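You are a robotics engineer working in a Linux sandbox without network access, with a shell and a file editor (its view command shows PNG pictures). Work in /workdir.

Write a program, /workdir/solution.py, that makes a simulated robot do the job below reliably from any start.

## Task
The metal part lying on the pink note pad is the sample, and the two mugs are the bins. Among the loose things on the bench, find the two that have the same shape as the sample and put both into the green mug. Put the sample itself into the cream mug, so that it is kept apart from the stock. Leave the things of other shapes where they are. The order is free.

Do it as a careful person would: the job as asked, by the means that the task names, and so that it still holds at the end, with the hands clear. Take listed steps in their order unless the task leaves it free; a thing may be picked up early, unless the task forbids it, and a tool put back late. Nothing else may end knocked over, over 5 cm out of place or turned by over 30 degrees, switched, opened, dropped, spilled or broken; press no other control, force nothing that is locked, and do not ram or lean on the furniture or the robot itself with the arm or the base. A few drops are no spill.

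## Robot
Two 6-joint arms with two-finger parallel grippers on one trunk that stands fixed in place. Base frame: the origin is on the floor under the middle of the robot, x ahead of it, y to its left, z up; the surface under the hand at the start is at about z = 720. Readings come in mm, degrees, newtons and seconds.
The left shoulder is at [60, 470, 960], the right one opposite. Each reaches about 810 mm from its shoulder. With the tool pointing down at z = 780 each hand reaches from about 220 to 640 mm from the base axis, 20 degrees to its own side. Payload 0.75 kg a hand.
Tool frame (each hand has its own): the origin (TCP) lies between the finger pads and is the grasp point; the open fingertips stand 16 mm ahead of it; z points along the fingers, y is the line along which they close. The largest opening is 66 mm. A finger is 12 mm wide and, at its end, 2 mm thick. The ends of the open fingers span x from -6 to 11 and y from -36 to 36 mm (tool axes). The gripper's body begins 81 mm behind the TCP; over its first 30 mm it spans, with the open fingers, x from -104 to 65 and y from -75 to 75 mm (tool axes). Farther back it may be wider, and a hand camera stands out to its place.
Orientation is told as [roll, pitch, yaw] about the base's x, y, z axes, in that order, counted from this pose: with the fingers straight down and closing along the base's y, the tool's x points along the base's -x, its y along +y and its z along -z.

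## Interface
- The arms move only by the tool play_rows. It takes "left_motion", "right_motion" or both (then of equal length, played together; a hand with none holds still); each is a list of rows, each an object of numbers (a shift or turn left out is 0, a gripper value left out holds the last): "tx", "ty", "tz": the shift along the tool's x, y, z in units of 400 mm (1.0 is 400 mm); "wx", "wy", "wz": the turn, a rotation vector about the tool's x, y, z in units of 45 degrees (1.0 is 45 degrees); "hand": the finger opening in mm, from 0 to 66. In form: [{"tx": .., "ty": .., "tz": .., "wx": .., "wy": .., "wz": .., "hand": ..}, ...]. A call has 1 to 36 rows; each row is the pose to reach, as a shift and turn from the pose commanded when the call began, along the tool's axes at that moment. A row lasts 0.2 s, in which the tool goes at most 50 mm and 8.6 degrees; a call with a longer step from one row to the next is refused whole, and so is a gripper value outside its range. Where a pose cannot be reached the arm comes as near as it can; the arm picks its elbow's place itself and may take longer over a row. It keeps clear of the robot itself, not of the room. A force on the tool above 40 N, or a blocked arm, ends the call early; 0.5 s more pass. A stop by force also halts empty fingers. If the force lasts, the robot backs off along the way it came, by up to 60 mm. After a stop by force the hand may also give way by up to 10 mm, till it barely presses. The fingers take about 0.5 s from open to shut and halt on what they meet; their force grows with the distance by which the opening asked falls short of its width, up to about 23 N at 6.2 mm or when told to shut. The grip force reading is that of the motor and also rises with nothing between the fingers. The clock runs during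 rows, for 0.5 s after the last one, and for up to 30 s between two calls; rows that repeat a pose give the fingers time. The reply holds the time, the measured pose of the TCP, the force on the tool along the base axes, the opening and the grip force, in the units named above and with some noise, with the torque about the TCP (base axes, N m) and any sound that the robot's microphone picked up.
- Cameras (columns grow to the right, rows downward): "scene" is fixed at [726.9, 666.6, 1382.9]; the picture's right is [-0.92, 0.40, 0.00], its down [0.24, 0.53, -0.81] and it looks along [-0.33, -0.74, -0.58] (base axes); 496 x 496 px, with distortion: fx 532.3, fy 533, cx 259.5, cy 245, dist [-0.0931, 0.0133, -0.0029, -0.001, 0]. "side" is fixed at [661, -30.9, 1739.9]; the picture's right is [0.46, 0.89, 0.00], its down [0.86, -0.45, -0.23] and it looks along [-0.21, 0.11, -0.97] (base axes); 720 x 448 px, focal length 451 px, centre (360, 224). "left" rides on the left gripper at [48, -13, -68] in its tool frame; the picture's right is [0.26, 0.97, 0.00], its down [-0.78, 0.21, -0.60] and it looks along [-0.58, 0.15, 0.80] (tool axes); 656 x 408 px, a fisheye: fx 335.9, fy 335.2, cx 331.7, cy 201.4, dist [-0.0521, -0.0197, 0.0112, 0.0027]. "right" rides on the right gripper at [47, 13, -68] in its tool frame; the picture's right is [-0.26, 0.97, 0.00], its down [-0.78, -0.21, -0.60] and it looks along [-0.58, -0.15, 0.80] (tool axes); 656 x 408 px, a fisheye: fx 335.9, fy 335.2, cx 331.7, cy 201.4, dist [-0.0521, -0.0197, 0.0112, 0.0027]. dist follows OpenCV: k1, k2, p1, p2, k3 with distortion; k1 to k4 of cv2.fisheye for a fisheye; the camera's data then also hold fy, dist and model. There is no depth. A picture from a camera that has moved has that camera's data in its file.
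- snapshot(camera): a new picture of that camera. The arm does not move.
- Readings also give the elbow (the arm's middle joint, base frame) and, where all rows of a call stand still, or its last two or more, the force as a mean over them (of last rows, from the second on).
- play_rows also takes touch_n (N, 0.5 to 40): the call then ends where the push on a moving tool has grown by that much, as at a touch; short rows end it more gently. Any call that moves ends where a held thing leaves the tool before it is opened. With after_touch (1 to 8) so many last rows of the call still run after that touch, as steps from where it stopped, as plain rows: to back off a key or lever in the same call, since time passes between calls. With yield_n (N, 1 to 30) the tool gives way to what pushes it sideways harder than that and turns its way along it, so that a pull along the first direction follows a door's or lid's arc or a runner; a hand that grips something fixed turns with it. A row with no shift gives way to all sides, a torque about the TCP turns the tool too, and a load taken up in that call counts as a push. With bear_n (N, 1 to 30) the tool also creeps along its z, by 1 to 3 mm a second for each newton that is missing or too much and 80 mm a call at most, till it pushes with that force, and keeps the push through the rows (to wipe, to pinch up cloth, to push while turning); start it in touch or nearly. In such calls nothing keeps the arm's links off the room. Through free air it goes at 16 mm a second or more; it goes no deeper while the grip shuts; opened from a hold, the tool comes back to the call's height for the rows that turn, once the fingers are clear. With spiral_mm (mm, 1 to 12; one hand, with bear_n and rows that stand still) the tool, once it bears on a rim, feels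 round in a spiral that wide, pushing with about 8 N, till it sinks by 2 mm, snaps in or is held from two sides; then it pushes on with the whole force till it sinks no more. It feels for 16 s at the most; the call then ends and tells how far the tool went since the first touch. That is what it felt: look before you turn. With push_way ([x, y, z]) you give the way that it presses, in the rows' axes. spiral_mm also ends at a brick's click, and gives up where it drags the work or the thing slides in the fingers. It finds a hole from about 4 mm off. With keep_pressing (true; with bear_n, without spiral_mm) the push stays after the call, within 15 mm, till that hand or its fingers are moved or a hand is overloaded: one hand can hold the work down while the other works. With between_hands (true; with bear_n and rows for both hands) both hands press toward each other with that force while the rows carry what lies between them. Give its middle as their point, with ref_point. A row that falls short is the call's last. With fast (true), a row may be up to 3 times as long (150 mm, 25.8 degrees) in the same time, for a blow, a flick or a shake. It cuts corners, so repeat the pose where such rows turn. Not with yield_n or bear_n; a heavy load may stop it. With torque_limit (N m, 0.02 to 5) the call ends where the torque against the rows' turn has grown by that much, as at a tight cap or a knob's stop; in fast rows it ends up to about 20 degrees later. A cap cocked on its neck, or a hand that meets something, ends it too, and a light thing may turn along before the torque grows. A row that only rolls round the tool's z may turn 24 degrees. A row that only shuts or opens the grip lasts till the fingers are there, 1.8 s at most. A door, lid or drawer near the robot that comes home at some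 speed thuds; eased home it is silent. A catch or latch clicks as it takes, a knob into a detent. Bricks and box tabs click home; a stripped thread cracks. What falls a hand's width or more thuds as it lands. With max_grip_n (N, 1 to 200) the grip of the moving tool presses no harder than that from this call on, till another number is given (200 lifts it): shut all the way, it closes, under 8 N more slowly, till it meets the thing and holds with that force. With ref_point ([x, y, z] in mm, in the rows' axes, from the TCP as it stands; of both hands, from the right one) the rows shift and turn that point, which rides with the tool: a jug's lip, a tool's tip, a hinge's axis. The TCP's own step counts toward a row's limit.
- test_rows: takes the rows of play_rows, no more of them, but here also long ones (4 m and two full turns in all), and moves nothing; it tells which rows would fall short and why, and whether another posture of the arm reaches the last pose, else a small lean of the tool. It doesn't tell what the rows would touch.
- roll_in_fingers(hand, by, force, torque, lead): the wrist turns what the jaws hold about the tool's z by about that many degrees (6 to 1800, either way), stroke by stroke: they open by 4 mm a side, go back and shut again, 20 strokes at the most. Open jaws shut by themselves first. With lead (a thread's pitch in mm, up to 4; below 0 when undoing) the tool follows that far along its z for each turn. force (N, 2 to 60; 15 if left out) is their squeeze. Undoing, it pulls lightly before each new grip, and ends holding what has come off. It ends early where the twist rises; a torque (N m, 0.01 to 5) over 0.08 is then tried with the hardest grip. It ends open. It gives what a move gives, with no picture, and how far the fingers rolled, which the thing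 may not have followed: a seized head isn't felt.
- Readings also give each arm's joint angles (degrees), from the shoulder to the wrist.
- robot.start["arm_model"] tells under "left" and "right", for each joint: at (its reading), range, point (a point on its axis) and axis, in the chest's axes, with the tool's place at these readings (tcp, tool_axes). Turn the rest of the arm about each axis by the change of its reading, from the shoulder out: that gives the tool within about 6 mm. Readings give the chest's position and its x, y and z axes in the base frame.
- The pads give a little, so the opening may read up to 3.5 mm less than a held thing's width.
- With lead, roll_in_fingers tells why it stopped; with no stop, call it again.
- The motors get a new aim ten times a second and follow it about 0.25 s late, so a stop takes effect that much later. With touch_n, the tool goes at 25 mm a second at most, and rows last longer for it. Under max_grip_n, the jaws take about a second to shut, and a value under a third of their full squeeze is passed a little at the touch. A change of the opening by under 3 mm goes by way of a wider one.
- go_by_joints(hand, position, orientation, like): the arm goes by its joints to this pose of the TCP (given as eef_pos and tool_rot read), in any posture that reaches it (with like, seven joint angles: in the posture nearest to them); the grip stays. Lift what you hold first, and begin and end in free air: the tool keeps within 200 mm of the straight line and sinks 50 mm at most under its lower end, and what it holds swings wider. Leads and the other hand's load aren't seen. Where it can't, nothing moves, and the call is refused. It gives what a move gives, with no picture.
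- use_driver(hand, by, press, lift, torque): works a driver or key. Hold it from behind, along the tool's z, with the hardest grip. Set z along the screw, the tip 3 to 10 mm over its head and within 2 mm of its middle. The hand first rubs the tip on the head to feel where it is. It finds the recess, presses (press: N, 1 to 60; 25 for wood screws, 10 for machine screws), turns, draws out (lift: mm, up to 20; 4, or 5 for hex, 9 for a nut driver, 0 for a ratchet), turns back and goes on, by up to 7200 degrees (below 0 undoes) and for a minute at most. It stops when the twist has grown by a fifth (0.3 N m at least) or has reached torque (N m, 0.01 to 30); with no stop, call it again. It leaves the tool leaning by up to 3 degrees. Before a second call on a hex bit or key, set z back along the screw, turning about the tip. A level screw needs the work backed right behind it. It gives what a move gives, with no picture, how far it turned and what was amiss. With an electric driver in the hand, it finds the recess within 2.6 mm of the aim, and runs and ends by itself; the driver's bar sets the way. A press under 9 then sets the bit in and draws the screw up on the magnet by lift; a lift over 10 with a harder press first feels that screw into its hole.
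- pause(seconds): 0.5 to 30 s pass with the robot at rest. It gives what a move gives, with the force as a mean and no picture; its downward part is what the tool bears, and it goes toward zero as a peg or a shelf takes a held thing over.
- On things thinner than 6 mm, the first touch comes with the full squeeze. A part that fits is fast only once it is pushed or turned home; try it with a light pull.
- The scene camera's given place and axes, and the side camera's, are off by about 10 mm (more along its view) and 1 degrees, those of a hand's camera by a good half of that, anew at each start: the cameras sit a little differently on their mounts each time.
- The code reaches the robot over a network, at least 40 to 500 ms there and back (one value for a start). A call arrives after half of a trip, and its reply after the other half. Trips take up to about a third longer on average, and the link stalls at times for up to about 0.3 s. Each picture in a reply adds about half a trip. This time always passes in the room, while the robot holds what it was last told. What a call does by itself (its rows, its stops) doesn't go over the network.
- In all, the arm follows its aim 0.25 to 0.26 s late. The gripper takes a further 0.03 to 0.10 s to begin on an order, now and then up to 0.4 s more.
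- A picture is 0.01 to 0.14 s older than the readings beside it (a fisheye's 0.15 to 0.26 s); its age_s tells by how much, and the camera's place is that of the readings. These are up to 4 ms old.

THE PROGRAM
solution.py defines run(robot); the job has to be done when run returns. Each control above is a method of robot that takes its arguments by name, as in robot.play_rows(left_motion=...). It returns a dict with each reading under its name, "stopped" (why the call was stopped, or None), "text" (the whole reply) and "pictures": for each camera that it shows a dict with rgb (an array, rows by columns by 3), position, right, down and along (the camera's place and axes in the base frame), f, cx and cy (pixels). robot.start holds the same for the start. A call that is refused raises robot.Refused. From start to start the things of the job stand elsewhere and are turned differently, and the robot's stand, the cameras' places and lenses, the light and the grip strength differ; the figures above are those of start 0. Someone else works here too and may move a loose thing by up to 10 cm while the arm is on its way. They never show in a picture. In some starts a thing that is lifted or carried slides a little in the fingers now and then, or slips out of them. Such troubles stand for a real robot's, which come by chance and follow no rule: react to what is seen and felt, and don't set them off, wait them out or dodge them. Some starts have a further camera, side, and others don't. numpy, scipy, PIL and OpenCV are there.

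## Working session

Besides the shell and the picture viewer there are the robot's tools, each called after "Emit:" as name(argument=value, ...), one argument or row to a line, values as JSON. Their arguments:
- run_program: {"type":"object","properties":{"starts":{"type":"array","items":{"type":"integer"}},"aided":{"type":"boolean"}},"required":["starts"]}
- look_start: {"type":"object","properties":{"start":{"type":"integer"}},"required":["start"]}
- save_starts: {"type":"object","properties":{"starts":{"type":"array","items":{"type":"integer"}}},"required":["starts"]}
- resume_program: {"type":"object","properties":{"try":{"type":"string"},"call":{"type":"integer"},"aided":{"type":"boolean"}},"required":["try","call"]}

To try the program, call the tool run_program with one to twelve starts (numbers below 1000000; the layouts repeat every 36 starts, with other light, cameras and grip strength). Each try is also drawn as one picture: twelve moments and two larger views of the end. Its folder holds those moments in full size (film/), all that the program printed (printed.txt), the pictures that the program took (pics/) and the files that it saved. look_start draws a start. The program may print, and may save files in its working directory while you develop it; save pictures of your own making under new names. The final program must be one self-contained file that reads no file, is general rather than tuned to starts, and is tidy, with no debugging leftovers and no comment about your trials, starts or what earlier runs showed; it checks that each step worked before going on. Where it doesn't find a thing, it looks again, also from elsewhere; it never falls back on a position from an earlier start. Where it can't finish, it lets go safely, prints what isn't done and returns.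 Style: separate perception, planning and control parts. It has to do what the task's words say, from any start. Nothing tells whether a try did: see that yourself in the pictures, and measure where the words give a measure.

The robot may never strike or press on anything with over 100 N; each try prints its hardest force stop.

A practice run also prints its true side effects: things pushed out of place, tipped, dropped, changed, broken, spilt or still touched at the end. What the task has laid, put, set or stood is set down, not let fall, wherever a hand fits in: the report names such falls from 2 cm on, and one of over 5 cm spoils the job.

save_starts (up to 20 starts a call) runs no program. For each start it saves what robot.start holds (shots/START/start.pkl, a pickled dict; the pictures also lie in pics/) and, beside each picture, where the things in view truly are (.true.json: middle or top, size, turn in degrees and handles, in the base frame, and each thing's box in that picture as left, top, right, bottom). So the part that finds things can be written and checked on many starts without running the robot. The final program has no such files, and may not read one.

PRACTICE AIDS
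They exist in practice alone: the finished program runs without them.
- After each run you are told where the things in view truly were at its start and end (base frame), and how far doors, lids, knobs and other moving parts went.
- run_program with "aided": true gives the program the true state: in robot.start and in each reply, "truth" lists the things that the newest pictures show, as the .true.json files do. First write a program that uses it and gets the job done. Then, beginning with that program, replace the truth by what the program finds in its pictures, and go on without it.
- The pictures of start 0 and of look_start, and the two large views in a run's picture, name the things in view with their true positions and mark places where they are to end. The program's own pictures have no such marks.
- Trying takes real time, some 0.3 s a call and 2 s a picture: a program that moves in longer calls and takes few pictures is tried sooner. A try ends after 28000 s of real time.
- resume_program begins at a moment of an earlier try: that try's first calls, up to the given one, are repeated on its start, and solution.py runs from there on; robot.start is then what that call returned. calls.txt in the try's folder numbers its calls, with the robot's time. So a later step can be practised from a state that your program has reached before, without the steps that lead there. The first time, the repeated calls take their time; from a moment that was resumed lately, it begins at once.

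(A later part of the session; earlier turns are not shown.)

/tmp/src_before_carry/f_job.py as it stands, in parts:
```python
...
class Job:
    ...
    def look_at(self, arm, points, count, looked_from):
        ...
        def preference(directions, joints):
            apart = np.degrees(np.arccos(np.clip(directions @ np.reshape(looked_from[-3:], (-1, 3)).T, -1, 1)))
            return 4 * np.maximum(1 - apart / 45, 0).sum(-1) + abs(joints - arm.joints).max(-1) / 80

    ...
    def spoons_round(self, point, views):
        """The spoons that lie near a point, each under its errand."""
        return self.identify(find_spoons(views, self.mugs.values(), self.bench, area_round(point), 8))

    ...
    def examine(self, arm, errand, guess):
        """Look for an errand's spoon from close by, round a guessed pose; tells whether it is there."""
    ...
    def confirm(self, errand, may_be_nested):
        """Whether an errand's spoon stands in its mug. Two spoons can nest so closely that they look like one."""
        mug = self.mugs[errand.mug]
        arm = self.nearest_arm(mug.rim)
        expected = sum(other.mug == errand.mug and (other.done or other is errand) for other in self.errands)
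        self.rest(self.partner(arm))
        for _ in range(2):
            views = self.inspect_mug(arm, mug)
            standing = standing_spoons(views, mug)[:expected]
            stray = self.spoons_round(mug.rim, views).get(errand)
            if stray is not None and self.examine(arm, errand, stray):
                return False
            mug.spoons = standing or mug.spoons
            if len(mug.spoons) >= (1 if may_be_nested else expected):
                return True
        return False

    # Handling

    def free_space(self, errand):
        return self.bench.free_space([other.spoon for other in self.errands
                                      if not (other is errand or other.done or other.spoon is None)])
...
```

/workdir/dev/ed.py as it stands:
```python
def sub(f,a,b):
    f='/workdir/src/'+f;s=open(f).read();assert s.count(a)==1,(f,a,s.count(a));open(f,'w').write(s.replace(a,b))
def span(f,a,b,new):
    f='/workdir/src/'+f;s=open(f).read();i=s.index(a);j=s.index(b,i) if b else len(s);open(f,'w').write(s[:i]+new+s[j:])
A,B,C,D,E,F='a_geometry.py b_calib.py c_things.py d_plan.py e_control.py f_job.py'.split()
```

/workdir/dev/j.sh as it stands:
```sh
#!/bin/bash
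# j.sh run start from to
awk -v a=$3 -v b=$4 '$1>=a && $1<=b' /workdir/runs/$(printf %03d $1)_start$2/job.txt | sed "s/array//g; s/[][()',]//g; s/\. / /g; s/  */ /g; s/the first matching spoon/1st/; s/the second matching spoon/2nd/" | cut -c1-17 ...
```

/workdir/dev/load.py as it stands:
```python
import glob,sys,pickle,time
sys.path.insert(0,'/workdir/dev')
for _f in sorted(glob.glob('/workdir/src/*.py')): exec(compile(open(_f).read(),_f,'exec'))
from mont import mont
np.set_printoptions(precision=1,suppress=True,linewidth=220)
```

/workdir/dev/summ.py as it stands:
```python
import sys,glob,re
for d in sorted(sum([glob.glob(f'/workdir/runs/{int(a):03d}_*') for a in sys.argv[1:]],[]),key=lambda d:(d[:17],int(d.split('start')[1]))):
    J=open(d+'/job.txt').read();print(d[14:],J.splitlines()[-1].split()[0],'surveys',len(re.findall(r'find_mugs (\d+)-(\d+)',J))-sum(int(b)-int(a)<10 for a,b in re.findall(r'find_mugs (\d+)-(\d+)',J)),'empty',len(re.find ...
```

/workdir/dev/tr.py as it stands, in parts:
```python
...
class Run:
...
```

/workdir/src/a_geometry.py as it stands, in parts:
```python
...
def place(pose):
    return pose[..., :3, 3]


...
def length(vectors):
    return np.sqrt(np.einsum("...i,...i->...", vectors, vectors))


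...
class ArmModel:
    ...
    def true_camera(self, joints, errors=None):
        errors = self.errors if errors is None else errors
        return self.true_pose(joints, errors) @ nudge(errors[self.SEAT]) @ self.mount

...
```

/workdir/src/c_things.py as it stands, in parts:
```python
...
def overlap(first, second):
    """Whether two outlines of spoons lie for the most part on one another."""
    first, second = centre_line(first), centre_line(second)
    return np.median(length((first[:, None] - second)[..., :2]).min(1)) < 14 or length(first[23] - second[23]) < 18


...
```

View /workdir/dev/m1.png

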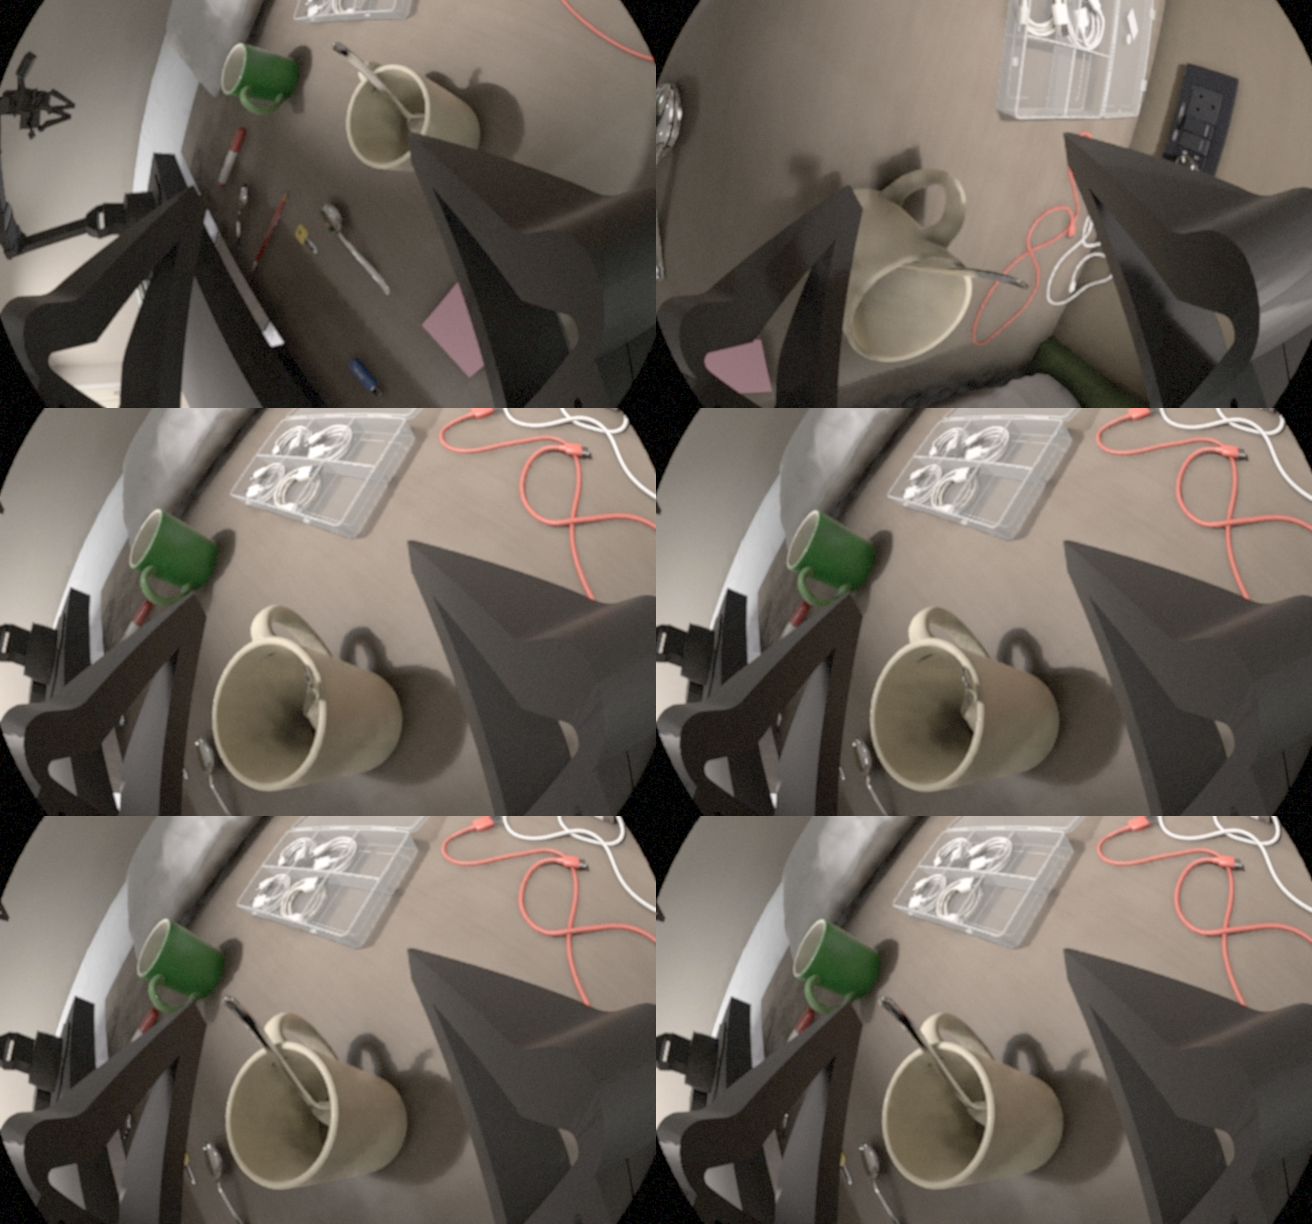

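```bash
cd /workdir/dev && cat > t_count.py <<'E'
from tr import *
import collections
cnt=collections.Counter()
for d in sorted(glob.glob('/workdir/runs/0[12]*')):
    if int(d[14:17])<int(sys.argv[1]): continue
    try: R=Run(d[14:])
    except Exception: continue
    for c in R.calls:
        if c[0]=='standing_spoons':
            m=c[2][0];T={tuple(t['centre']) for t in R.L[c[1][-1]]['truth'] if t['name']=='teaspoon' and length((t['centre']-m.rim)[:2])<45 and t['centre'][2]>760}
            cnt[len(T),len(c[3])]+=1
            if len(c[3])!=len(T): print(d[14:],c[1],len(T),len(c[3]))
print(cnt)
E
python t_count.py 15
```

```text
015_start10 [48, 49, 50] 2 1
015_start11 [54, 55, 56] 2 1
015_start13 [18, 19, 20] 0 1
015_start13 [126, 127, 128] 2 1
015_start13 [129, 130, 131] 2 1
015_start13 [154, 155, 156] 2 1
015_start13 [157, 158, 159] 2 1
015_start13 [182, 183, 184] 2 1
016_start20 [57, 58, 59] 2 1
016_start26 [24, 25, 26] 1 2
017_start28 [52, 53, 54] 2 1
017_start30 [42, 43, 44] 2 1
017_start32 [45, 46, 47] 2 1
020_start28 [53, 54, 55] 1 0
021_start112 [45, 46, 47] 2 1
021_start114 [45, 46, 47] 2 1
021_start115 [42, 43, 44] 2 1
021_start116 [33, 34, 35] 1 0
022_start118 [47, 48, 49] 2 3
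022_start119 [42, 43, 44] 2 1
022_start121 [33, 34, 35] 1 2
022_start121 [42, 43, 44] 2 1
022_start123 [42, 43, 44] 2 3
022_start124 [42, 43, 44] 2 1
022_start126 [53, 54, 55] 2 1
024_start130 [66, 67, 68] 2 1
024_start131 [36, 37, 38] 1 0
024_start134 [63, 64, 65] 2 1
024_start136 [45, 46, 47] 2 1
025_start133 [45, 46, 47] 2 1
025_start139 [46, 47, 48] 1 2
025_start139 [55, 56, 57] 2 3
025_start140 [42, 43, 44] 2 3
025_start142 [45, 46, 47] 2 1
026_start144 [42, 43, 44] 2 3
026_start17 [45, 46, 47] 2 1
026_start27 [45, 46, 47] 2 3
Counter({(1, 1): 138, (0, 0): 71, (2, 2): 42, (2, 1): 24, (2, 3): 6, (1, 2): 3, (1, 0): 3, (0, 1): 1})
```

```bash
cd /workdir/dev && python - <<'E'
from ed import *
sub(F,'''            stray = self.spoons_round(mug.rim, views).get(errand)
            if stray is not None and self.examine(arm, errand, stray):
                return False
            mug.spoons = standing or mug.spoons
            if len(mug.spoons) >= (1 if may_be_nested else expected):
                return True
''','''            mug.spoons = standing or mug.spoons
            if len(standing) == expected:
                return True
            stray = self.spoons_round(mug.rim, views).get(errand)
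            if stray is not None and self.examine(arm, errand, stray) and overlap(stray, errand.spoon):
                return False
            if may_be_nested and mug.spoons:
                return True
''')
sub(F,"return 4 * np.maximum(1 - apart / 45, 0).sum(-1) + abs","return np.interp(apart, [0, 15, 45], [12, 3, 0]).sum(-1) + abs")
E
cat > t_same.py <<'E'
from tr import *
n=0;k=0
for d in sorted(glob.glob('/workdir/runs/02[1-9]*')):
    R=Run(d[14:])
    for a,b in zip(R.L,R.L[1:]):
        if a['tag']==b['tag'] and a['tag'] in('examine','inspect_mug') and a['side']==b['side']:
            M=R.M[a['side']];x=length(place(M.true_camera(a['joints']))-place(M.true_camera(b['joints'])));n+=1
            if x<70: print(d[14:],a['n'],a['tag'],int(x))
print(n)
E
python t_same.py; python summ.py 26 | cut -c1-200 | head -40
```

```text
021_start111 184 examine 52
021_start112 100 inspect_mug 55
021_start115 211 examine 66
021_start115 227 examine 64
021_start116 184 examine 50
021_start116 307 inspect_mug 0
022_start122 118 examine 45
024_start128 147 inspect_mug 53
024_start133 108 examine 1
024_start134 111 inspect_mug 56
025_start137 287 inspect_mug 2
025_start139 148 examine 1
026_start112 100 inspect_mug 55
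026_start134 103 inspect_mug 56
026_start19 117 examine 0
026_start19 120 examine 36
026_start19 132 examine 1
026_start19 221 examine 1
560
026_start17 222 surveys 1 empty 0 mugmoved 0 stand [1, 1, 1] done 3
026_start19 389 surveys 2 empty 3 mugmoved 0 stand [1, 1, 1, 2] done 3
026_start20 203 surveys 1 empty 0 mugmoved 0 stand [1, 1, 2] done 3
026_start27 238 surveys 1 empty 0 mugmoved 0 stand [1, 1, 3] done 3
026_start112 223 surveys 1 empty 0 mugmoved 0 stand [1, 1, 2] done 3
026_start126 282 surveys 1 empty 0 mugmoved 0 stand [1, 1, 2] done 3
026_start134 226 surveys 1 empty 0 mugmoved 0 stand [1, 1, 2] done 3
026_start137 218 surveys 1 empty 1 mugmoved 0 stand [1, 1, 2] done 3
026_start144 208 surveys 1 empty 0 mugmoved 0 stand [1, 1, 3] done 3
026_start145 232 surveys 1 empty 1 mugmoved 0 stand [1, 1, 2] done 3
```

Emit:
run_program(
  starts=[146,147,148,149,150,151,152,153,154,155,156,157],
  aided=true,
)

```text
start 146: the program ran to its end; ended at 365 s after 249 calls; force stops 0; side effects: none; picture: runs/027_start146/film.png
truly, at the start (base frame, mm): teaspoon middle [279.0, 206.0, 727.0], turned 178.0 degrees; mug middle [438.0, 264.0, 767.0], turned 81.0 degrees; teaspoon middle [218.0, 79.0, 727.0], turned 6.0 degrees; teaspoon middle [395.0, -170.0, 736.0], turned -90.0 degrees; mug middle [537.0, -116.0, 767.0], turned 45.0 degrees; sticky notes middle [395.0, -170.0, 725.0], turned -90.0 degrees; usb stick middle [245.0, -120.0, 724.0], turned -90.0 degrees; room key middle [315.0, 70.0, 721.0], turned -90.0 degrees; marker pen middle [300.0, 340.0, 729.0], turned -10.0 degrees; pencil middle [260.0, 150.0, 724.0], turned -5.0 degrees; front left coiled white cable wide plug middle [606.0, 239.0, 735.0], turned 36.0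 degrees; front left coiled white cable small plug middle [630.0, 261.0, 734.0], turned 56.0 degrees; coiled ivory cable small plug middle [618.0, 154.0, 732.0], turned -163.0 degrees
truly, at the end (base frame, mm): teaspoon middle [454.0, 248.0, 789.0], turned -167.0 degrees; mug middle [438.0, 264.0, 767.0], turned 81.0 degrees; teaspoon middle [449.0, 249.0, 788.0], turned -160.0 degrees; teaspoon middle [603.0, -62.0, 791.0], turned -144.0 degrees; mug middle [601.0, -65.0, 767.0], turned 46.0 degrees; marker pen middle [300.0, 340.0, 729.0], turned -10.0 degrees; right white pillow middle [630.0, -606.0, 794.0]
truly, parts that move: right lamp switch turns from -7 (shut) to 7 (open) degrees: 7 at the start, 7 to 7 on the way, 7 at the end; left lamp switch turns from -7 (shut) to 7 (open) degrees: -7 at the start, -7 to -7 on the way, -7 at the end

start 147: the program ran to its end; ended at 385 s after 276 calls; force stops 0; side effects: none; picture: runs/027_start147/film.png
truly, at the start (base frame, mm): teaspoon middle [319.0, 167.0, 727.0], turned -20.0 degrees; mug middle [507.0, 95.0, 767.0], turned 68.0 degrees; teaspoon middle [315.0, -87.0, 727.0], turned 168.0 degrees; teaspoon middle [395.0, -220.0, 736.0], turned -90.0 degrees; mug middle [511.0, -98.0, 767.0], turned 35.0 degrees; sticky notes middle [395.0, -220.0, 725.0], turned -90.0 degrees; room key middle [315.0, 20.0, 721.0], turned -90.0 degrees; pencil middle [260.0, 100.0, 724.0], turned -5.0 degrees; usb stick middle [245.0, -170.0, 724.0], turned -90.0 degrees; marker pen middle [300.0, 290.0, 729.0], turned -10.0 degrees; coiled ivory cable small plug middle [618.0, 104.0, 732.0], turned -163.0 degrees; front left coiled white cable wide plug middle [606.0, 189.0,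 735.0], turned 36.0 degrees; coiled ivory cable middle [637.0, 126.0, 727.0]; front left coiled white cable middle [626.0, 188.0, 727.0]; front left coiled white cable small plug middle [630.0, 211.0, 734.0], turned 56.0 degrees; coiled ivory cable wide plug middle [658.0, 121.0, 735.0], turned -150.0 degrees
truly, at the end (base frame, mm): teaspoon middle [512.0, 57.0, 792.0], turned 120.0 degrees; mug middle [507.0, 95.0, 767.0], turned 68.0 degrees; teaspoon middle [509.0, 87.0, 785.0], turned -175.0 degrees; teaspoon middle [508.0, -90.0, 791.0], turned -128.0 degrees; mug middle [511.0, -98.0, 767.0], turned 35.0 degrees; marker pen middle [300.0, 290.0, 729.0], turned -10.0 degrees; sticky notes middle [402.0, -220.0, 725.0], turned -91.0 degrees
truly, parts that move: right lamp switch turns from -7 (shut) to 7 (open) degrees: 7 at the start, 7 to 7 on the way, 7 at the end; left lamp switch turns from -7 (shut) to 7 (open) degrees: -7 at the start, -7 to -7 on the way, -7 at the end
120 the first matching spoon is no longer under the hand.
141 the left arm stopped: stopped in row 6 (left hand): the held thing left the tool
218 the right fingers stand 0.0 mm apart, which is no spoon's handle.
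219 While recovering: the right arm stopped: stopped in row 2 (right hand): the held thing left the tool

start 148: the program ran to its end; ended at 338 s after 235 calls; force stops 0; side effects: none; picture: runs/027_start148/film.png
truly, at the start (base frame, mm): teaspoon middle [319.0, 225.0, 727.0], turned 72.0 degrees; mug middle [600.0, 111.0, 767.0], turned -67.0 degrees; teaspoon middle [470.0, -75.0, 727.0], turned 6.0 degrees; teaspoon middle [545.0, -220.0, 736.0], turned -90.0 degrees; mug middle [652.0, -96.0, 767.0], turned 167.0 degrees; pencil middle [410.0, 100.0, 724.0], turned -5.0 degrees; room key middle [465.0, 20.0, 721.0], turned -90.0 degrees; usb stick middle [395.0, -170.0, 724.0], turned -90.0 degrees; marker pen middle [450.0, 290.0, 729.0], turned -10.0 degrees; sticky notes middle [545.0, -220.0, 725.0], turned -90.0 degrees
truly, at the end (base frame, mm): teaspoon middle [598.0, 112.0, 790.0], turned 118.0 degrees; mug middle [600.0, 111.0, 767.0], turned -67.0 degrees; teaspoon middle [603.0, 107.0, 791.0], turned 111.0 degrees; teaspoon middle [684.0, -84.0, 790.0], turned -145.0 degrees; mug middle [652.0, -96.0, 767.0], turned 167.0 degrees; marker pen middle [450.0, 290.0, 729.0], turned -10.0 degrees
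truly, parts that move: left bench drawer slides from 0 (shut) to 360 (open) mm: 0 at the start, 0 to 0 on the way, 0 at the end; right bench drawer slides from 0 (shut) to 360 (open) mm: 0 at the start, 0 to 0 on the way, 0 at the end

start 149: the program did not end by itself; ended at 66 s after 59 calls; force stops 0; side effects: none; picture: runs/027_start149/film.png
truly, at the start (base frame, mm): teaspoon middle [459.0, 212.0, 727.0], turned -6.0 degrees; mug middle [485.0, 106.0, 767.0], turned 89.0 degrees; teaspoon middle [357.0, -36.0, 727.0], turned 179.0 degrees; teaspoon middle [445.0, -220.0, 736.0], turned -90.0 degrees; mug middle [608.0, -192.0, 767.0], turned -79.0 degrees; usb stick middle [295.0, -170.0, 724.0], turned -90.0 degrees; pencil middle [310.0, 100.0, 724.0], turned -5.0 degrees; sticky notes middle [445.0, -220.0, 725.0], turned -90.0 degrees; room key middle [365.0, 20.0, 721.0], turned -90.0 degrees; marker pen middle [350.0, 290.0, 729.0], turned -10.0 degrees
truly, at the end (base frame, mm): teaspoon middle [459.0, 212.0, 727.0], turned -6.0 degrees; mug middle [485.0, 106.0, 767.0], turned 89.0 degrees; teaspoon middle [357.0, -36.0, 727.0], turned 179.0 degrees; teaspoon middle [445.0, -220.0, 736.0], turned -90.0 degrees; mug middle [608.0, -192.0, 767.0], turned -79.0 degrees; usb stick middle [295.0, -170.0, 724.0], turned -90.0 degrees; room key middle [365.0, 20.0, 721.0], turned -90.0 degrees; sticky notes middle [445.0, -220.0, 725.0], turned -90.0 degrees; pencil middle [310.0, 100.0, 724.0], turned -5.0 degrees; marker pen middle [350.0, 290.0, 729.0], turned -10.0 degrees; coiled ivory cable small plug middle [668.0, 104.0, 732.0], turned -163.0 degrees
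truly, parts that move: left bench drawer slides from 0 (shut) to 360 (open) mm: 0 at the start, 0 to 0 on the way, 0 at the end; right bench drawer slides from 0 (shut) to 360 (open) mm: 0 at the start, 0 to 0 on the way, 0 at the end

start 150: the program ran to its end; ended at 581 s after 363 calls; force stops 0; side effects: none; picture: runs/027_start150/film.png
truly, at the start (base frame, mm): teaspoon middle [329.0, 276.0, 727.0], turned 112.0 degrees; mug middle [583.0, 169.0, 767.0], turned 79.0 degrees; teaspoon middle [455.0, -98.0, 727.0], turned 171.0 degrees; teaspoon middle [545.0, -220.0, 736.0], turned -90.0 degrees; mug middle [696.0, -156.0, 767.0], turned 140.0 degrees; usb stick middle [395.0, -170.0, 724.0], turned -90.0 degrees; pencil middle [410.0, 100.0, 724.0], turned -5.0 degrees; marker pen middle [450.0, 290.0, 729.0], turned -10.0 degrees; room key middle [465.0, 20.0, 721.0], turned -90.0 degrees; sticky notes middle [545.0, -220.0, 725.0], turned -90.0 degrees
truly, at the end (base frame, mm): teaspoon middle [590.0, 142.0, 787.0], turned 134.0 degrees; mug middle [583.0, 169.0, 767.0], turned 79.0 degrees; teaspoon middle [588.0, 132.0, 791.0], turned 120.0 degrees; teaspoon middle [728.0, -154.0, 792.0], turned -145.0 degrees; mug middle [696.0, -156.0, 767.0], turned 140.0 degrees; marker pen middle [450.0, 290.0, 729.0], turned -10.0 degrees
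truly, parts that move: left bench drawer slides from 0 (shut) to 360 (open) mm: 0 at the start, 0 to 0 on the way, 0 at the end; right bench drawer slides from 0 (shut) to 360 (open) mm: 0 at the start, 0 to 0 on the way, 0 at the end; right lamp switch turns from -7 (shut) to 7 (open) degrees: 7 at the start, 7 to 7 on the way, 7 at the end
75 the right arm stopped: stopped in row 6 (right hand): the held thing left the tool
103 the right fingers stand 1.3 mm apart, which is no spoon's handle.
106 While recovering: the right arm stopped: stopped (right hand): the held thing left the tool
134 the right fingers stand 1.6 mm apart, which is no spoon's handle.
158 the right arm stopped: stopped (right hand): the held thing left the tool
220 the first matching spoon is no longer under the hand.

start 151: the program ran to its end; ended at 345 s after 227 calls; force stops 0; side effects: none; picture: runs/027_start151/film.png
truly, at the start (base frame, mm): teaspoon middle [241.0, 230.0, 727.0], turned 166.0 degrees; mug middle [482.0, 105.0, 767.0], turned -155.0 degrees; teaspoon middle [348.0, -29.0, 727.0], turned -159.0 degrees; teaspoon middle [395.0, -170.0, 736.0], turned -90.0 degrees; mug middle [578.0, -31.0, 767.0], turned 21.0 degrees; usb stick middle [245.0, -120.0, 724.0], turned -90.0 degrees; pencil middle [260.0, 150.0, 724.0], turned -5.0 degrees; room key middle [315.0, 70.0, 721.0], turned -90.0 degrees; sticky notes middle [395.0, -170.0, 725.0], turned -90.0 degrees; marker pen middle [300.0, 340.0, 729.0], turned -10.0 degrees
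truly, at the end (base frame, mm): teaspoon middle [519.0, 109.0, 791.0], turned 152.0 degrees; mug middle [482.0, 105.0, 767.0], turned -155.0 degrees; teaspoon middle [509.0, 122.0, 786.0], turned 178.0 degrees; teaspoon middle [567.0, -15.0, 791.0], turned -114.0 degrees; mug middle [578.0, -31.0, 767.0], turned 21.0 degrees; marker pen middle [300.0, 340.0, 729.0], turned -10.0 degrees; right white pillow middle [630.0, -606.0, 794.0]
truly, parts that move: right lamp switch turns from -7 (shut) to 7 (open) degrees: 7 at the start, 7 to 7 on the way, 7 at the end; left lamp switch turns from -7 (shut) to 7 (open) degrees: -7 at the start, -7 to -7 on the way, -7 at the end
117 the first matching spoon is no longer under the hand.

start 152: the program ran to its end; ended at 1660 s after 1061 calls; force stops 0; side effects: mug tipped; mug was pushed out of place; picture: runs/027_start152/film.png
truly, at the start (base frame, mm): teaspoon middle [338.0, 248.0, 727.0], turned -146.0 degrees; mug middle [463.0, 233.0, 767.0], turned -89.0 degrees; teaspoon middle [319.0, -38.0, 727.0], turned -164.0 degrees; teaspoon middle [395.0, -170.0, 736.0], turned -90.0 degrees; mug middle [566.0, -96.0, 767.0], turned -3.0 degrees; pencil middle [260.0, 150.0, 724.0], turned -5.0 degrees; room key middle [315.0, 70.0, 721.0], turned -90.0 degrees; usb stick middle [245.0, -120.0, 724.0], turned -90.0 degrees; marker pen middle [300.0, 340.0, 729.0], turned -10.0 degrees; sticky notes middle [395.0, -170.0, 725.0], turned -90.0 degrees; front left coiled white cable wide plug middle [606.0, 239.0, 735.0], turned 36.0 degrees; coiled ivory cable small plug middle [618.0, 154.0, 732.0], turned -163.0 degrees
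truly, at the end (base frame, mm): teaspoon middle [384.0, 160.0, 730.0], turned 59.0 degrees; mug middle [412.0, 183.0, 751.0], turned -35.0 degrees; teaspoon middle [370.0, -53.0, 727.0], turned -19.0 degrees; teaspoon middle [565.0, -84.0, 790.0], turned -154.0 degrees; mug middle [566.0, -96.0, 767.0], turned -3.0 degrees; marker pen middle [300.0, 340.0, 729.0], turned -10.0 degrees
truly, parts that move: right lamp switch turns from -7 (shut) to 7 (open) degrees: 7 at the start, 7 to 7 on the way, 7 at the end; left lamp switch turns from -7 (shut) to 7 (open) degrees: -7 at the start, -7 to -7 on the way, -7 at the end
79 the right arm stopped: stopped (right hand): the held thing left the tool
201 the second matching spoon is no longer under the hand.
314 the left fingers stand 1.5 mm apart, which is no spoon's handle.
374 the green mug is not to be seen.
436 the green mug is not to be seen.
505 the green mug is not to be seen.
575 the green mug is not to be seen.
614 the left fingers stand 1.3 mm apart, which is no spoon's handle.
617 While recovering: the left arm stopped: stopped (left hand): the held thing left the tool
715 the green mug is not to be seen.
780 the green mug is not to be seen.
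851 the green mug is not to be seen.
915 the green mug is not to be seen.
982 the green mug is not to be seen.
1047 the green mug is not to be seen.
1060 NOT done: the second matching spoon into the green mug.

start 153: the program ran to its end; ended at 421 s after 300 calls; force stops 0; side effects: none; picture: runs/027_start153/film.png
truly, at the start (base frame, mm): teaspoon middle [399.0, 265.0, 727.0], turned -22.0 degrees; mug middle [455.0, 119.0, 767.0], turned -95.0 degrees; teaspoon middle [227.0, 57.0, 727.0], turned 53.0 degrees; teaspoon middle [395.0, -170.0, 736.0], turned -90.0 degrees; mug middle [602.0, -40.0, 767.0], turned -122.0 degrees; sticky notes middle [395.0, -170.0, 725.0], turned -90.0 degrees; usb stick middle [245.0, -120.0, 724.0], turned -90.0 degrees; room key middle [315.0, 70.0, 721.0], turned -90.0 degrees; pencil middle [260.0, 150.0, 724.0], turned -5.0 degrees; marker pen middle [300.0, 340.0, 729.0], turned -10.0 degrees
truly, at the end (base frame, mm): teaspoon middle [473.0, 137.0, 788.0], turned 158.0 degrees; mug middle [455.0, 119.0, 767.0], turned -95.0 degrees; teaspoon middle [458.0, 115.0, 791.0], turned 101.0 degrees; teaspoon middle [623.0, -6.0, 791.0], turned -120.0 degrees; mug middle [602.0, -40.0, 767.0], turned -122.0 degrees; marker pen middle [300.0, 340.0, 729.0], turned -10.0 degrees
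truly, parts that move: right lamp switch turns from -7 (shut) to 7 (open) degrees: 7 at the start, 7 to 7 on the way, 7 at the end; left lamp switch turns from -7 (shut) to 7 (open) degrees: -7 at the start, -7 to -7 on the way, -7 at the end; fan speed dial turns from 0 (shut) to 240 (open) degrees: 0 at the start, 0 to 0 on the way, 0 at the end
122 the first matching spoon is no longer under the hand.
244 the left fingers stand 0.0 mm apart, which is no spoon's handle.
245 While recovering: the left arm stopped: stopped in row 1 (left hand): the held thing left the tool

start 154: the program ran to its end; ended at 300 s after 206 calls; force stops 0; side effects: none; picture: runs/027_start154/film.png
truly, at the start (base frame, mm): teaspoon middle [386.0, 231.0, 727.0], turned 19.0 degrees; mug middle [567.0, 275.0, 767.0], turned 160.0 degrees; teaspoon middle [305.0, -12.0, 727.0], turned -49.0 degrees; teaspoon middle [495.0, -170.0, 736.0], turned -90.0 degrees; mug middle [606.0, -48.0, 767.0], turned 23.0 degrees; usb stick middle [345.0, -120.0, 724.0], turned -90.0 degrees; pencil middle [360.0, 150.0, 724.0], turned -5.0 degrees; room key middle [415.0, 70.0, 721.0], turned -90.0 degrees; marker pen middle [400.0, 340.0, 729.0], turned -10.0 degrees; sticky notes middle [495.0, -170.0, 725.0], turned -90.0 degrees; right bench drawer middle [444.0, -199.0, 593.0], slid to 0.0 (shut 0.0, open 360.0); front left coiled white cable wide plug middle [706.0, 239.0, 735.0], turned 36.0 degrees; coiled ivory cable small plug middle [718.0, 154.0, 732.0], turned -163.0 degrees
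truly, at the end (base frame, mm): teaspoon middle [597.0, 252.0, 791.0], turned 127.0 degrees; mug middle [567.0, 275.0, 767.0], turned 160.0 degrees; teaspoon middle [594.0, 255.0, 790.0], turned 125.0 degrees; teaspoon middle [602.0, -37.0, 791.0], turned -134.0 degrees; mug middle [606.0, -48.0, 767.0], turned 23.0 degrees; marker pen middle [400.0, 340.0, 729.0], turned -10.0 degrees
truly, parts that move: right bench drawer slides from 0 (shut) to 360 (open) mm: 0 at the start, 0 to 0 on the way, 0 at the end; left bench drawer slides from 0 (shut) to 360 (open) mm: 0 at the start, 0 to 0 on the way, 0 at the end

start 155: the program ran to its end; ended at 346 s after 252 calls; force stops 0; side effects: none; picture: runs/027_start155/film.png
truly, at the start (base frame, mm): teaspoon middle [306.0, 217.0, 727.0], turned -14.0 degrees; mug middle [492.0, 165.0, 767.0], turned -24.0 degrees; teaspoon middle [273.0, -34.0, 727.0], turned 111.0 degrees; teaspoon middle [445.0, -220.0, 736.0], turned -90.0 degrees; mug middle [539.0, -101.0, 767.0], turned -74.0 degrees; usb stick middle [295.0, -170.0, 724.0], turned -90.0 degrees; pencil middle [310.0, 100.0, 724.0], turned -5.0 degrees; room key middle [365.0, 20.0, 721.0], turned -90.0 degrees; sticky notes middle [445.0, -220.0, 725.0], turned -90.0 degrees; marker pen middle [350.0, 290.0, 729.0], turned -10.0 degrees
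truly, at the end (base frame, mm): teaspoon middle [476.0, 154.0, 789.0], turned 112.0 degrees; mug middle [492.0, 165.0, 767.0], turned -24.0 degrees; teaspoon middle [499.0, 170.0, 791.0], turned -177.0 degrees; teaspoon middle [548.0, -65.0, 792.0], turned -131.0 degrees; mug middle [539.0, -101.0, 767.0], turned -74.0 degrees; marker pen middle [350.0, 290.0, 729.0], turned -10.0 degrees
truly, parts that move: left bench drawer slides from 0 (shut) to 360 (open) mm: 0 at the start, 0 to 0 on the way, 0 at the end; right bench drawer slides from 0 (shut) to 360 (open) mm: 0 at the start, 0 to 0 on the way, 0 at the end
131 the left arm stopped: stopped (left hand): the held thing left the tool
199 the left arm stopped: stopped (left hand): the held thing left the tool

start 156: the program ran to its end; ended at 392 s after 205 calls; force stops 0; side effects: none; picture: runs/027_start156/film.png
truly, at the start (base frame, mm): teaspoon middle [266.0, 79.0, 727.0], turned -150.0 degrees; mug middle [492.0, 62.0, 767.0], turned 37.0 degrees; teaspoon middle [347.0, -165.0, 727.0], turned -167.0 degrees; teaspoon middle [445.0, -320.0, 736.0], turned -90.0 degrees; mug middle [519.0, -101.0, 767.0], turned -42.0 degrees; usb stick middle [295.0, -270.0, 724.0], turned -90.0 degrees; sticky notes middle [445.0, -320.0, 725.0], turned -90.0 degrees; room key middle [365.0, -80.0, 721.0], turned -90.0 degrees; pencil middle [310.0, 0.0, 724.0], turned -5.0 degrees; marker pen middle [350.0, 190.0, 729.0], turned -10.0 degrees
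truly, at the end (base frame, mm): teaspoon middle [497.0, 40.0, 791.0], turned 142.0 degrees; mug middle [492.0, 62.0, 767.0], turned 37.0 degrees; teaspoon middle [493.0, 66.0, 791.0], turned -153.0 degrees; teaspoon middle [518.0, -69.0, 791.0], turned -132.0 degrees; mug middle [519.0, -101.0, 767.0], turned -42.0 degrees; sticky notes middle [454.0, -319.0, 725.0], turned -91.0 degrees; usb stick middle [295.0, -270.0, 724.0], turned -90.0 degrees; marker pen middle [350.0, 190.0, 729.0], turned -10.0 degrees
truly, parts that move: left bench drawer slides from 0 (shut) to 360 (open) mm: 0 at the start, 0 to 0 on the way, 0 at the end; right bench drawer slides from 0 (shut) to 360 (open) mm: 0 at the start, 0 to 0 on the way, 0 at the end

start 157: the program ran to its end; ended at 375 s after 228 calls; force stops 0; side effects: none; picture: runs/027_start157/film.png
truly, at the start (base frame, mm): teaspoon middle [274.0, 243.0, 727.0], turned 36.0 degrees; mug middle [533.0, 295.0, 767.0], turned 24.0 degrees; teaspoon middle [297.0, -56.0, 727.0], turned -3.0 degrees; teaspoon middle [445.0, -170.0, 736.0], turned -90.0 degrees; mug middle [637.0, -105.0, 767.0], turned 50.0 degrees; usb stick middle [295.0, -120.0, 724.0], turned -90.0 degrees; sticky notes middle [445.0, -170.0, 725.0], turned -90.0 degrees; room key middle [365.0, 70.0, 721.0], turned -90.0 degrees; pencil middle [310.0, 150.0, 724.0], turned -5.0 degrees; marker pen middle [350.0, 340.0, 729.0], turned -10.0 degrees; right bench drawer middle [394.0, -199.0, 593.0], slid to 0.0 (shut 0.0, open 360.0)
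truly, at the end (base frame, mm): teaspoon middle [527.0, 271.0, 790.0], turned 128.0 degrees; mug middle [533.0, 295.0, 767.0], turned 25.0 degrees; teaspoon middle [528.0, 281.0, 787.0], turned 130.0 degrees; teaspoon middle [633.0, -97.0, 791.0], turned -112.0 degrees; mug middle [637.0, -105.0, 767.0], turned 50.0 degrees; marker pen middle [350.0, 340.0, 729.0], turned -10.0 degrees
truly, parts that move: right bench drawer slides from 0 (shut) to 360 (open) mm: 0 at the start, 0 to 0 on the way, 0 at the end; left bench drawer slides from 0 (shut) to 360 (open) mm: 0 at the start, 0 to 0 on the way, 0 at the end; right lamp switch turns from -7 (shut) to 7 (open) degrees: 7 at the start, 7 to 7 on the way, 7 at the end; left lamp switch turns from -7 (shut) to 7 (open) degrees: -7 at the start, -7 to -7 on the way, -7 at the end
```

```bash
cd /workdir/dev; ls -la ../runs/027_start149; cat ../runs/027_start149/printed.txt; ./j.sh 27 149 0 100; tail -2 ../runs/027_start149/spy.txt | cut -c1-100; free -m; cat /sys/fs/cgroup/memory.max /sys/fs/cgroup/memory.peak /sys/fs/cgroup/memory.events 2>/dev/null; dmesg 2>/dev/null | tail -5; ls -la --time-style=full-iso ../runs/027_start1{48,50}/job.txt
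```

```text
total 968
drwxr-xr-x   4 agent agent   4096 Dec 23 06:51 .
drwxr-xr-x 119 agent agent   4096 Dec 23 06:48 ..
-rw-r--r--   1 agent agent   1143 Jan  1  1970 calls.txt
drwxr-xr-x   2 agent agent   4096 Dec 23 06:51 film
-rw-r--r--   1 agent agent 950119 Jan  1  1970 film.png
-rw-r--r--   1 agent agent    321 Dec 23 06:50 job.txt
drwxr-xr-x   2 agent agent   4096 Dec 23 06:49 pics
-rw-r--r--   1 agent agent      0 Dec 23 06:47 printed.txt
-rw-r--r--   1 agent agent     81 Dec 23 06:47 solution.py
-rw-r--r--   1 agent agent  11173 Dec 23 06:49 spy.txt
 0 __init__ None
 59 bundle 56 115 65 82 149 72 78 59 61 5 86 58 63 98 67 68 67 43
 59 find_mugs 0-17 cream 603 -178 815 279 green 484 85 815 87
 59 find_spoons 0-17 460 208 727 y-6 p-10.56 355 -39 727 y179 p10.52 442 -224 736 y-90 p10.43
58 pause seconds 65.3     ('t', 459, 212, 727, -6, 0) ('m', 485, 106, 767, 89, 0) ('t', 357, -36, 72
59 snapshot right None     ('t', 459, 212, 727, -6, 0) ('m', 485, 106, 767, 89, 0) ('t', 357, -36, 7
               total        used        free      shared  buff/cache   available
Mem:            3984         374        3360          13         481        3610
Swap:              0           0           0
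-rw-r--r-- 1 agent agent 3706 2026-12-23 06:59:21.854709041 +0000 ../runs/027_start148/job.txt
-rw-r--r-- 1 agent agent 6359 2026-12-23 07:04:25.575602067 +0000 ../runs/027_start150/job.txt
```

```bash
cd /workdir/dev && ./j.sh 27 152 150 345 | cut -c1-140; awk '$2!="pause" && $2!="snapshot"' ../runs/027_start152/spy.txt | python -c "
import sys,re
last=None
for l in sys.stdin:
    m=re.findall(r\"\('m', (-?\d+), (\d+), (\d+), (-?\d+), (\d+)\)\",l)
    if m!=last and m: print(l[:90],m);last=m
" | head
```

```text
152 spoon_below 34-34 341 249 725 y-145 p1 65 29 3 1 -1.
156 land 0.4 -1.5 -1.3 718.6 -2.1 0.4 6.3
164 bring_over 6.0 bend -1 tip -9 5 18 pitch 76
168 mug_has_moved 35-35 green False 2 0 0 0.69
171 measure_hold 35-36 d47 z1.1 t-1 r-1 d48 z1.9 t-1 r7 0.47 53 46 37 52 50 -2 -9 7
172 bring_over 5.0 bend -1 tip -10 4 18 pitch 76
175 measure_hold 37-37 d48 z1.9 t-1 r7 d48 z4.0 t0 r-2 0.45 56 33 47 55 34 -5 -29 9
175 mug_has_moved 37-37 green False 1 2 0 0.68
177 release -5.5 2.7 8.4
191 find_mugs 38-40 green 467 254 813 273
191 standing_spoons 38-40 483 246 787 y155 p-6551 40 18 1 3.
191 plan 2nd 4.6 l d47 z1.1 t10 r6 
197 find_spoons 41-42 324 -37 726 y-165 p00.50
201 spoon_below 43-43 None -2 7 1 -3 -2.
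201 PRINT Setback: 2nd is no longer under the hand.
202 release 2.9 -2.5 0.3
204 plan 2nd 6.1 l d47 z1.1 t5 r6 F
212 find_spoons 44-45 
218 find_spoons 46-47 
278 find_mugs 48-65 green 467 253 813 273 cream 554 -93 814 354
278 find_spoons 48-65 234 -42 725 y-165 p-00.51
278 plan 2nd 5.9 l d40 z0.0 t5 r-0 
286 find_spoons 66-67 233 -43 726 y-165 p00.37
292 spoon_below 68-68 235 -42 725 y-164 p1 69 3 52 -5 2.
296 land -0.6 -0.8 -0.9 719.1 -1.3 2.5 2.3
303 bring_over 4.0 bend 1 tip -17 5 12 pitch 71
307 mug_has_moved 69-69 green False 2 0 0 0.69
310 measure_hold 69-70 d41 z1.2 t4 r-14 d37 z1.5 t6 r6 0.47 61 35 39 42 67 -7 -2 9
311 bring_over 2.7 bend 1 tip -16 -1 12 pitch 69
314 PRINT Setback: the left fingers stand 1.5 mm apart which is no spoons handle.
321 land 1 -4.6 5.5 724.6 -3.5 6.2 -1.1
322 release 5.7 -15.5 -1.0
324 plan 2nd 8.2 l d47 z1.1 t10 r6 F
330 find_spoons 72-73 270 -74 726 y-145 p00.25
330 plan 2nd 7.6 l d55 z0.0 t15 r-0 
334 spoon_below 74-74 270 -74 726 y-145 p0 64 43 23 19 0.
338 land -0.1 -0.3 -0.4 719.6 -3.5 6.5 0.1
343 bring_over 4.1 bend 1 tip -17 3 18 pitch 60
1 go_by_joints right 2.1  [330.0, -470.3, 1081.3] [11.0, 2.0, 7.2] 65.9 ('t', 338, 248, 72 [('463', '233', '767', '-89', '0')]
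317 go_by_joints left 508.9  [389.6, 33.5, 877.3] [-9.8, 20.0, -0.6] 1.5 ('t', 383, 160, 7 [('411', '183', '751', '-35', '89')]
318 go_by_joints left 510.5  [295.7, -53.3, 791.1] [-11.4, 25.3, 2.0] 1.5 ('t', 384, 160,  [('412', '183', '751', '-35', '89')]
```

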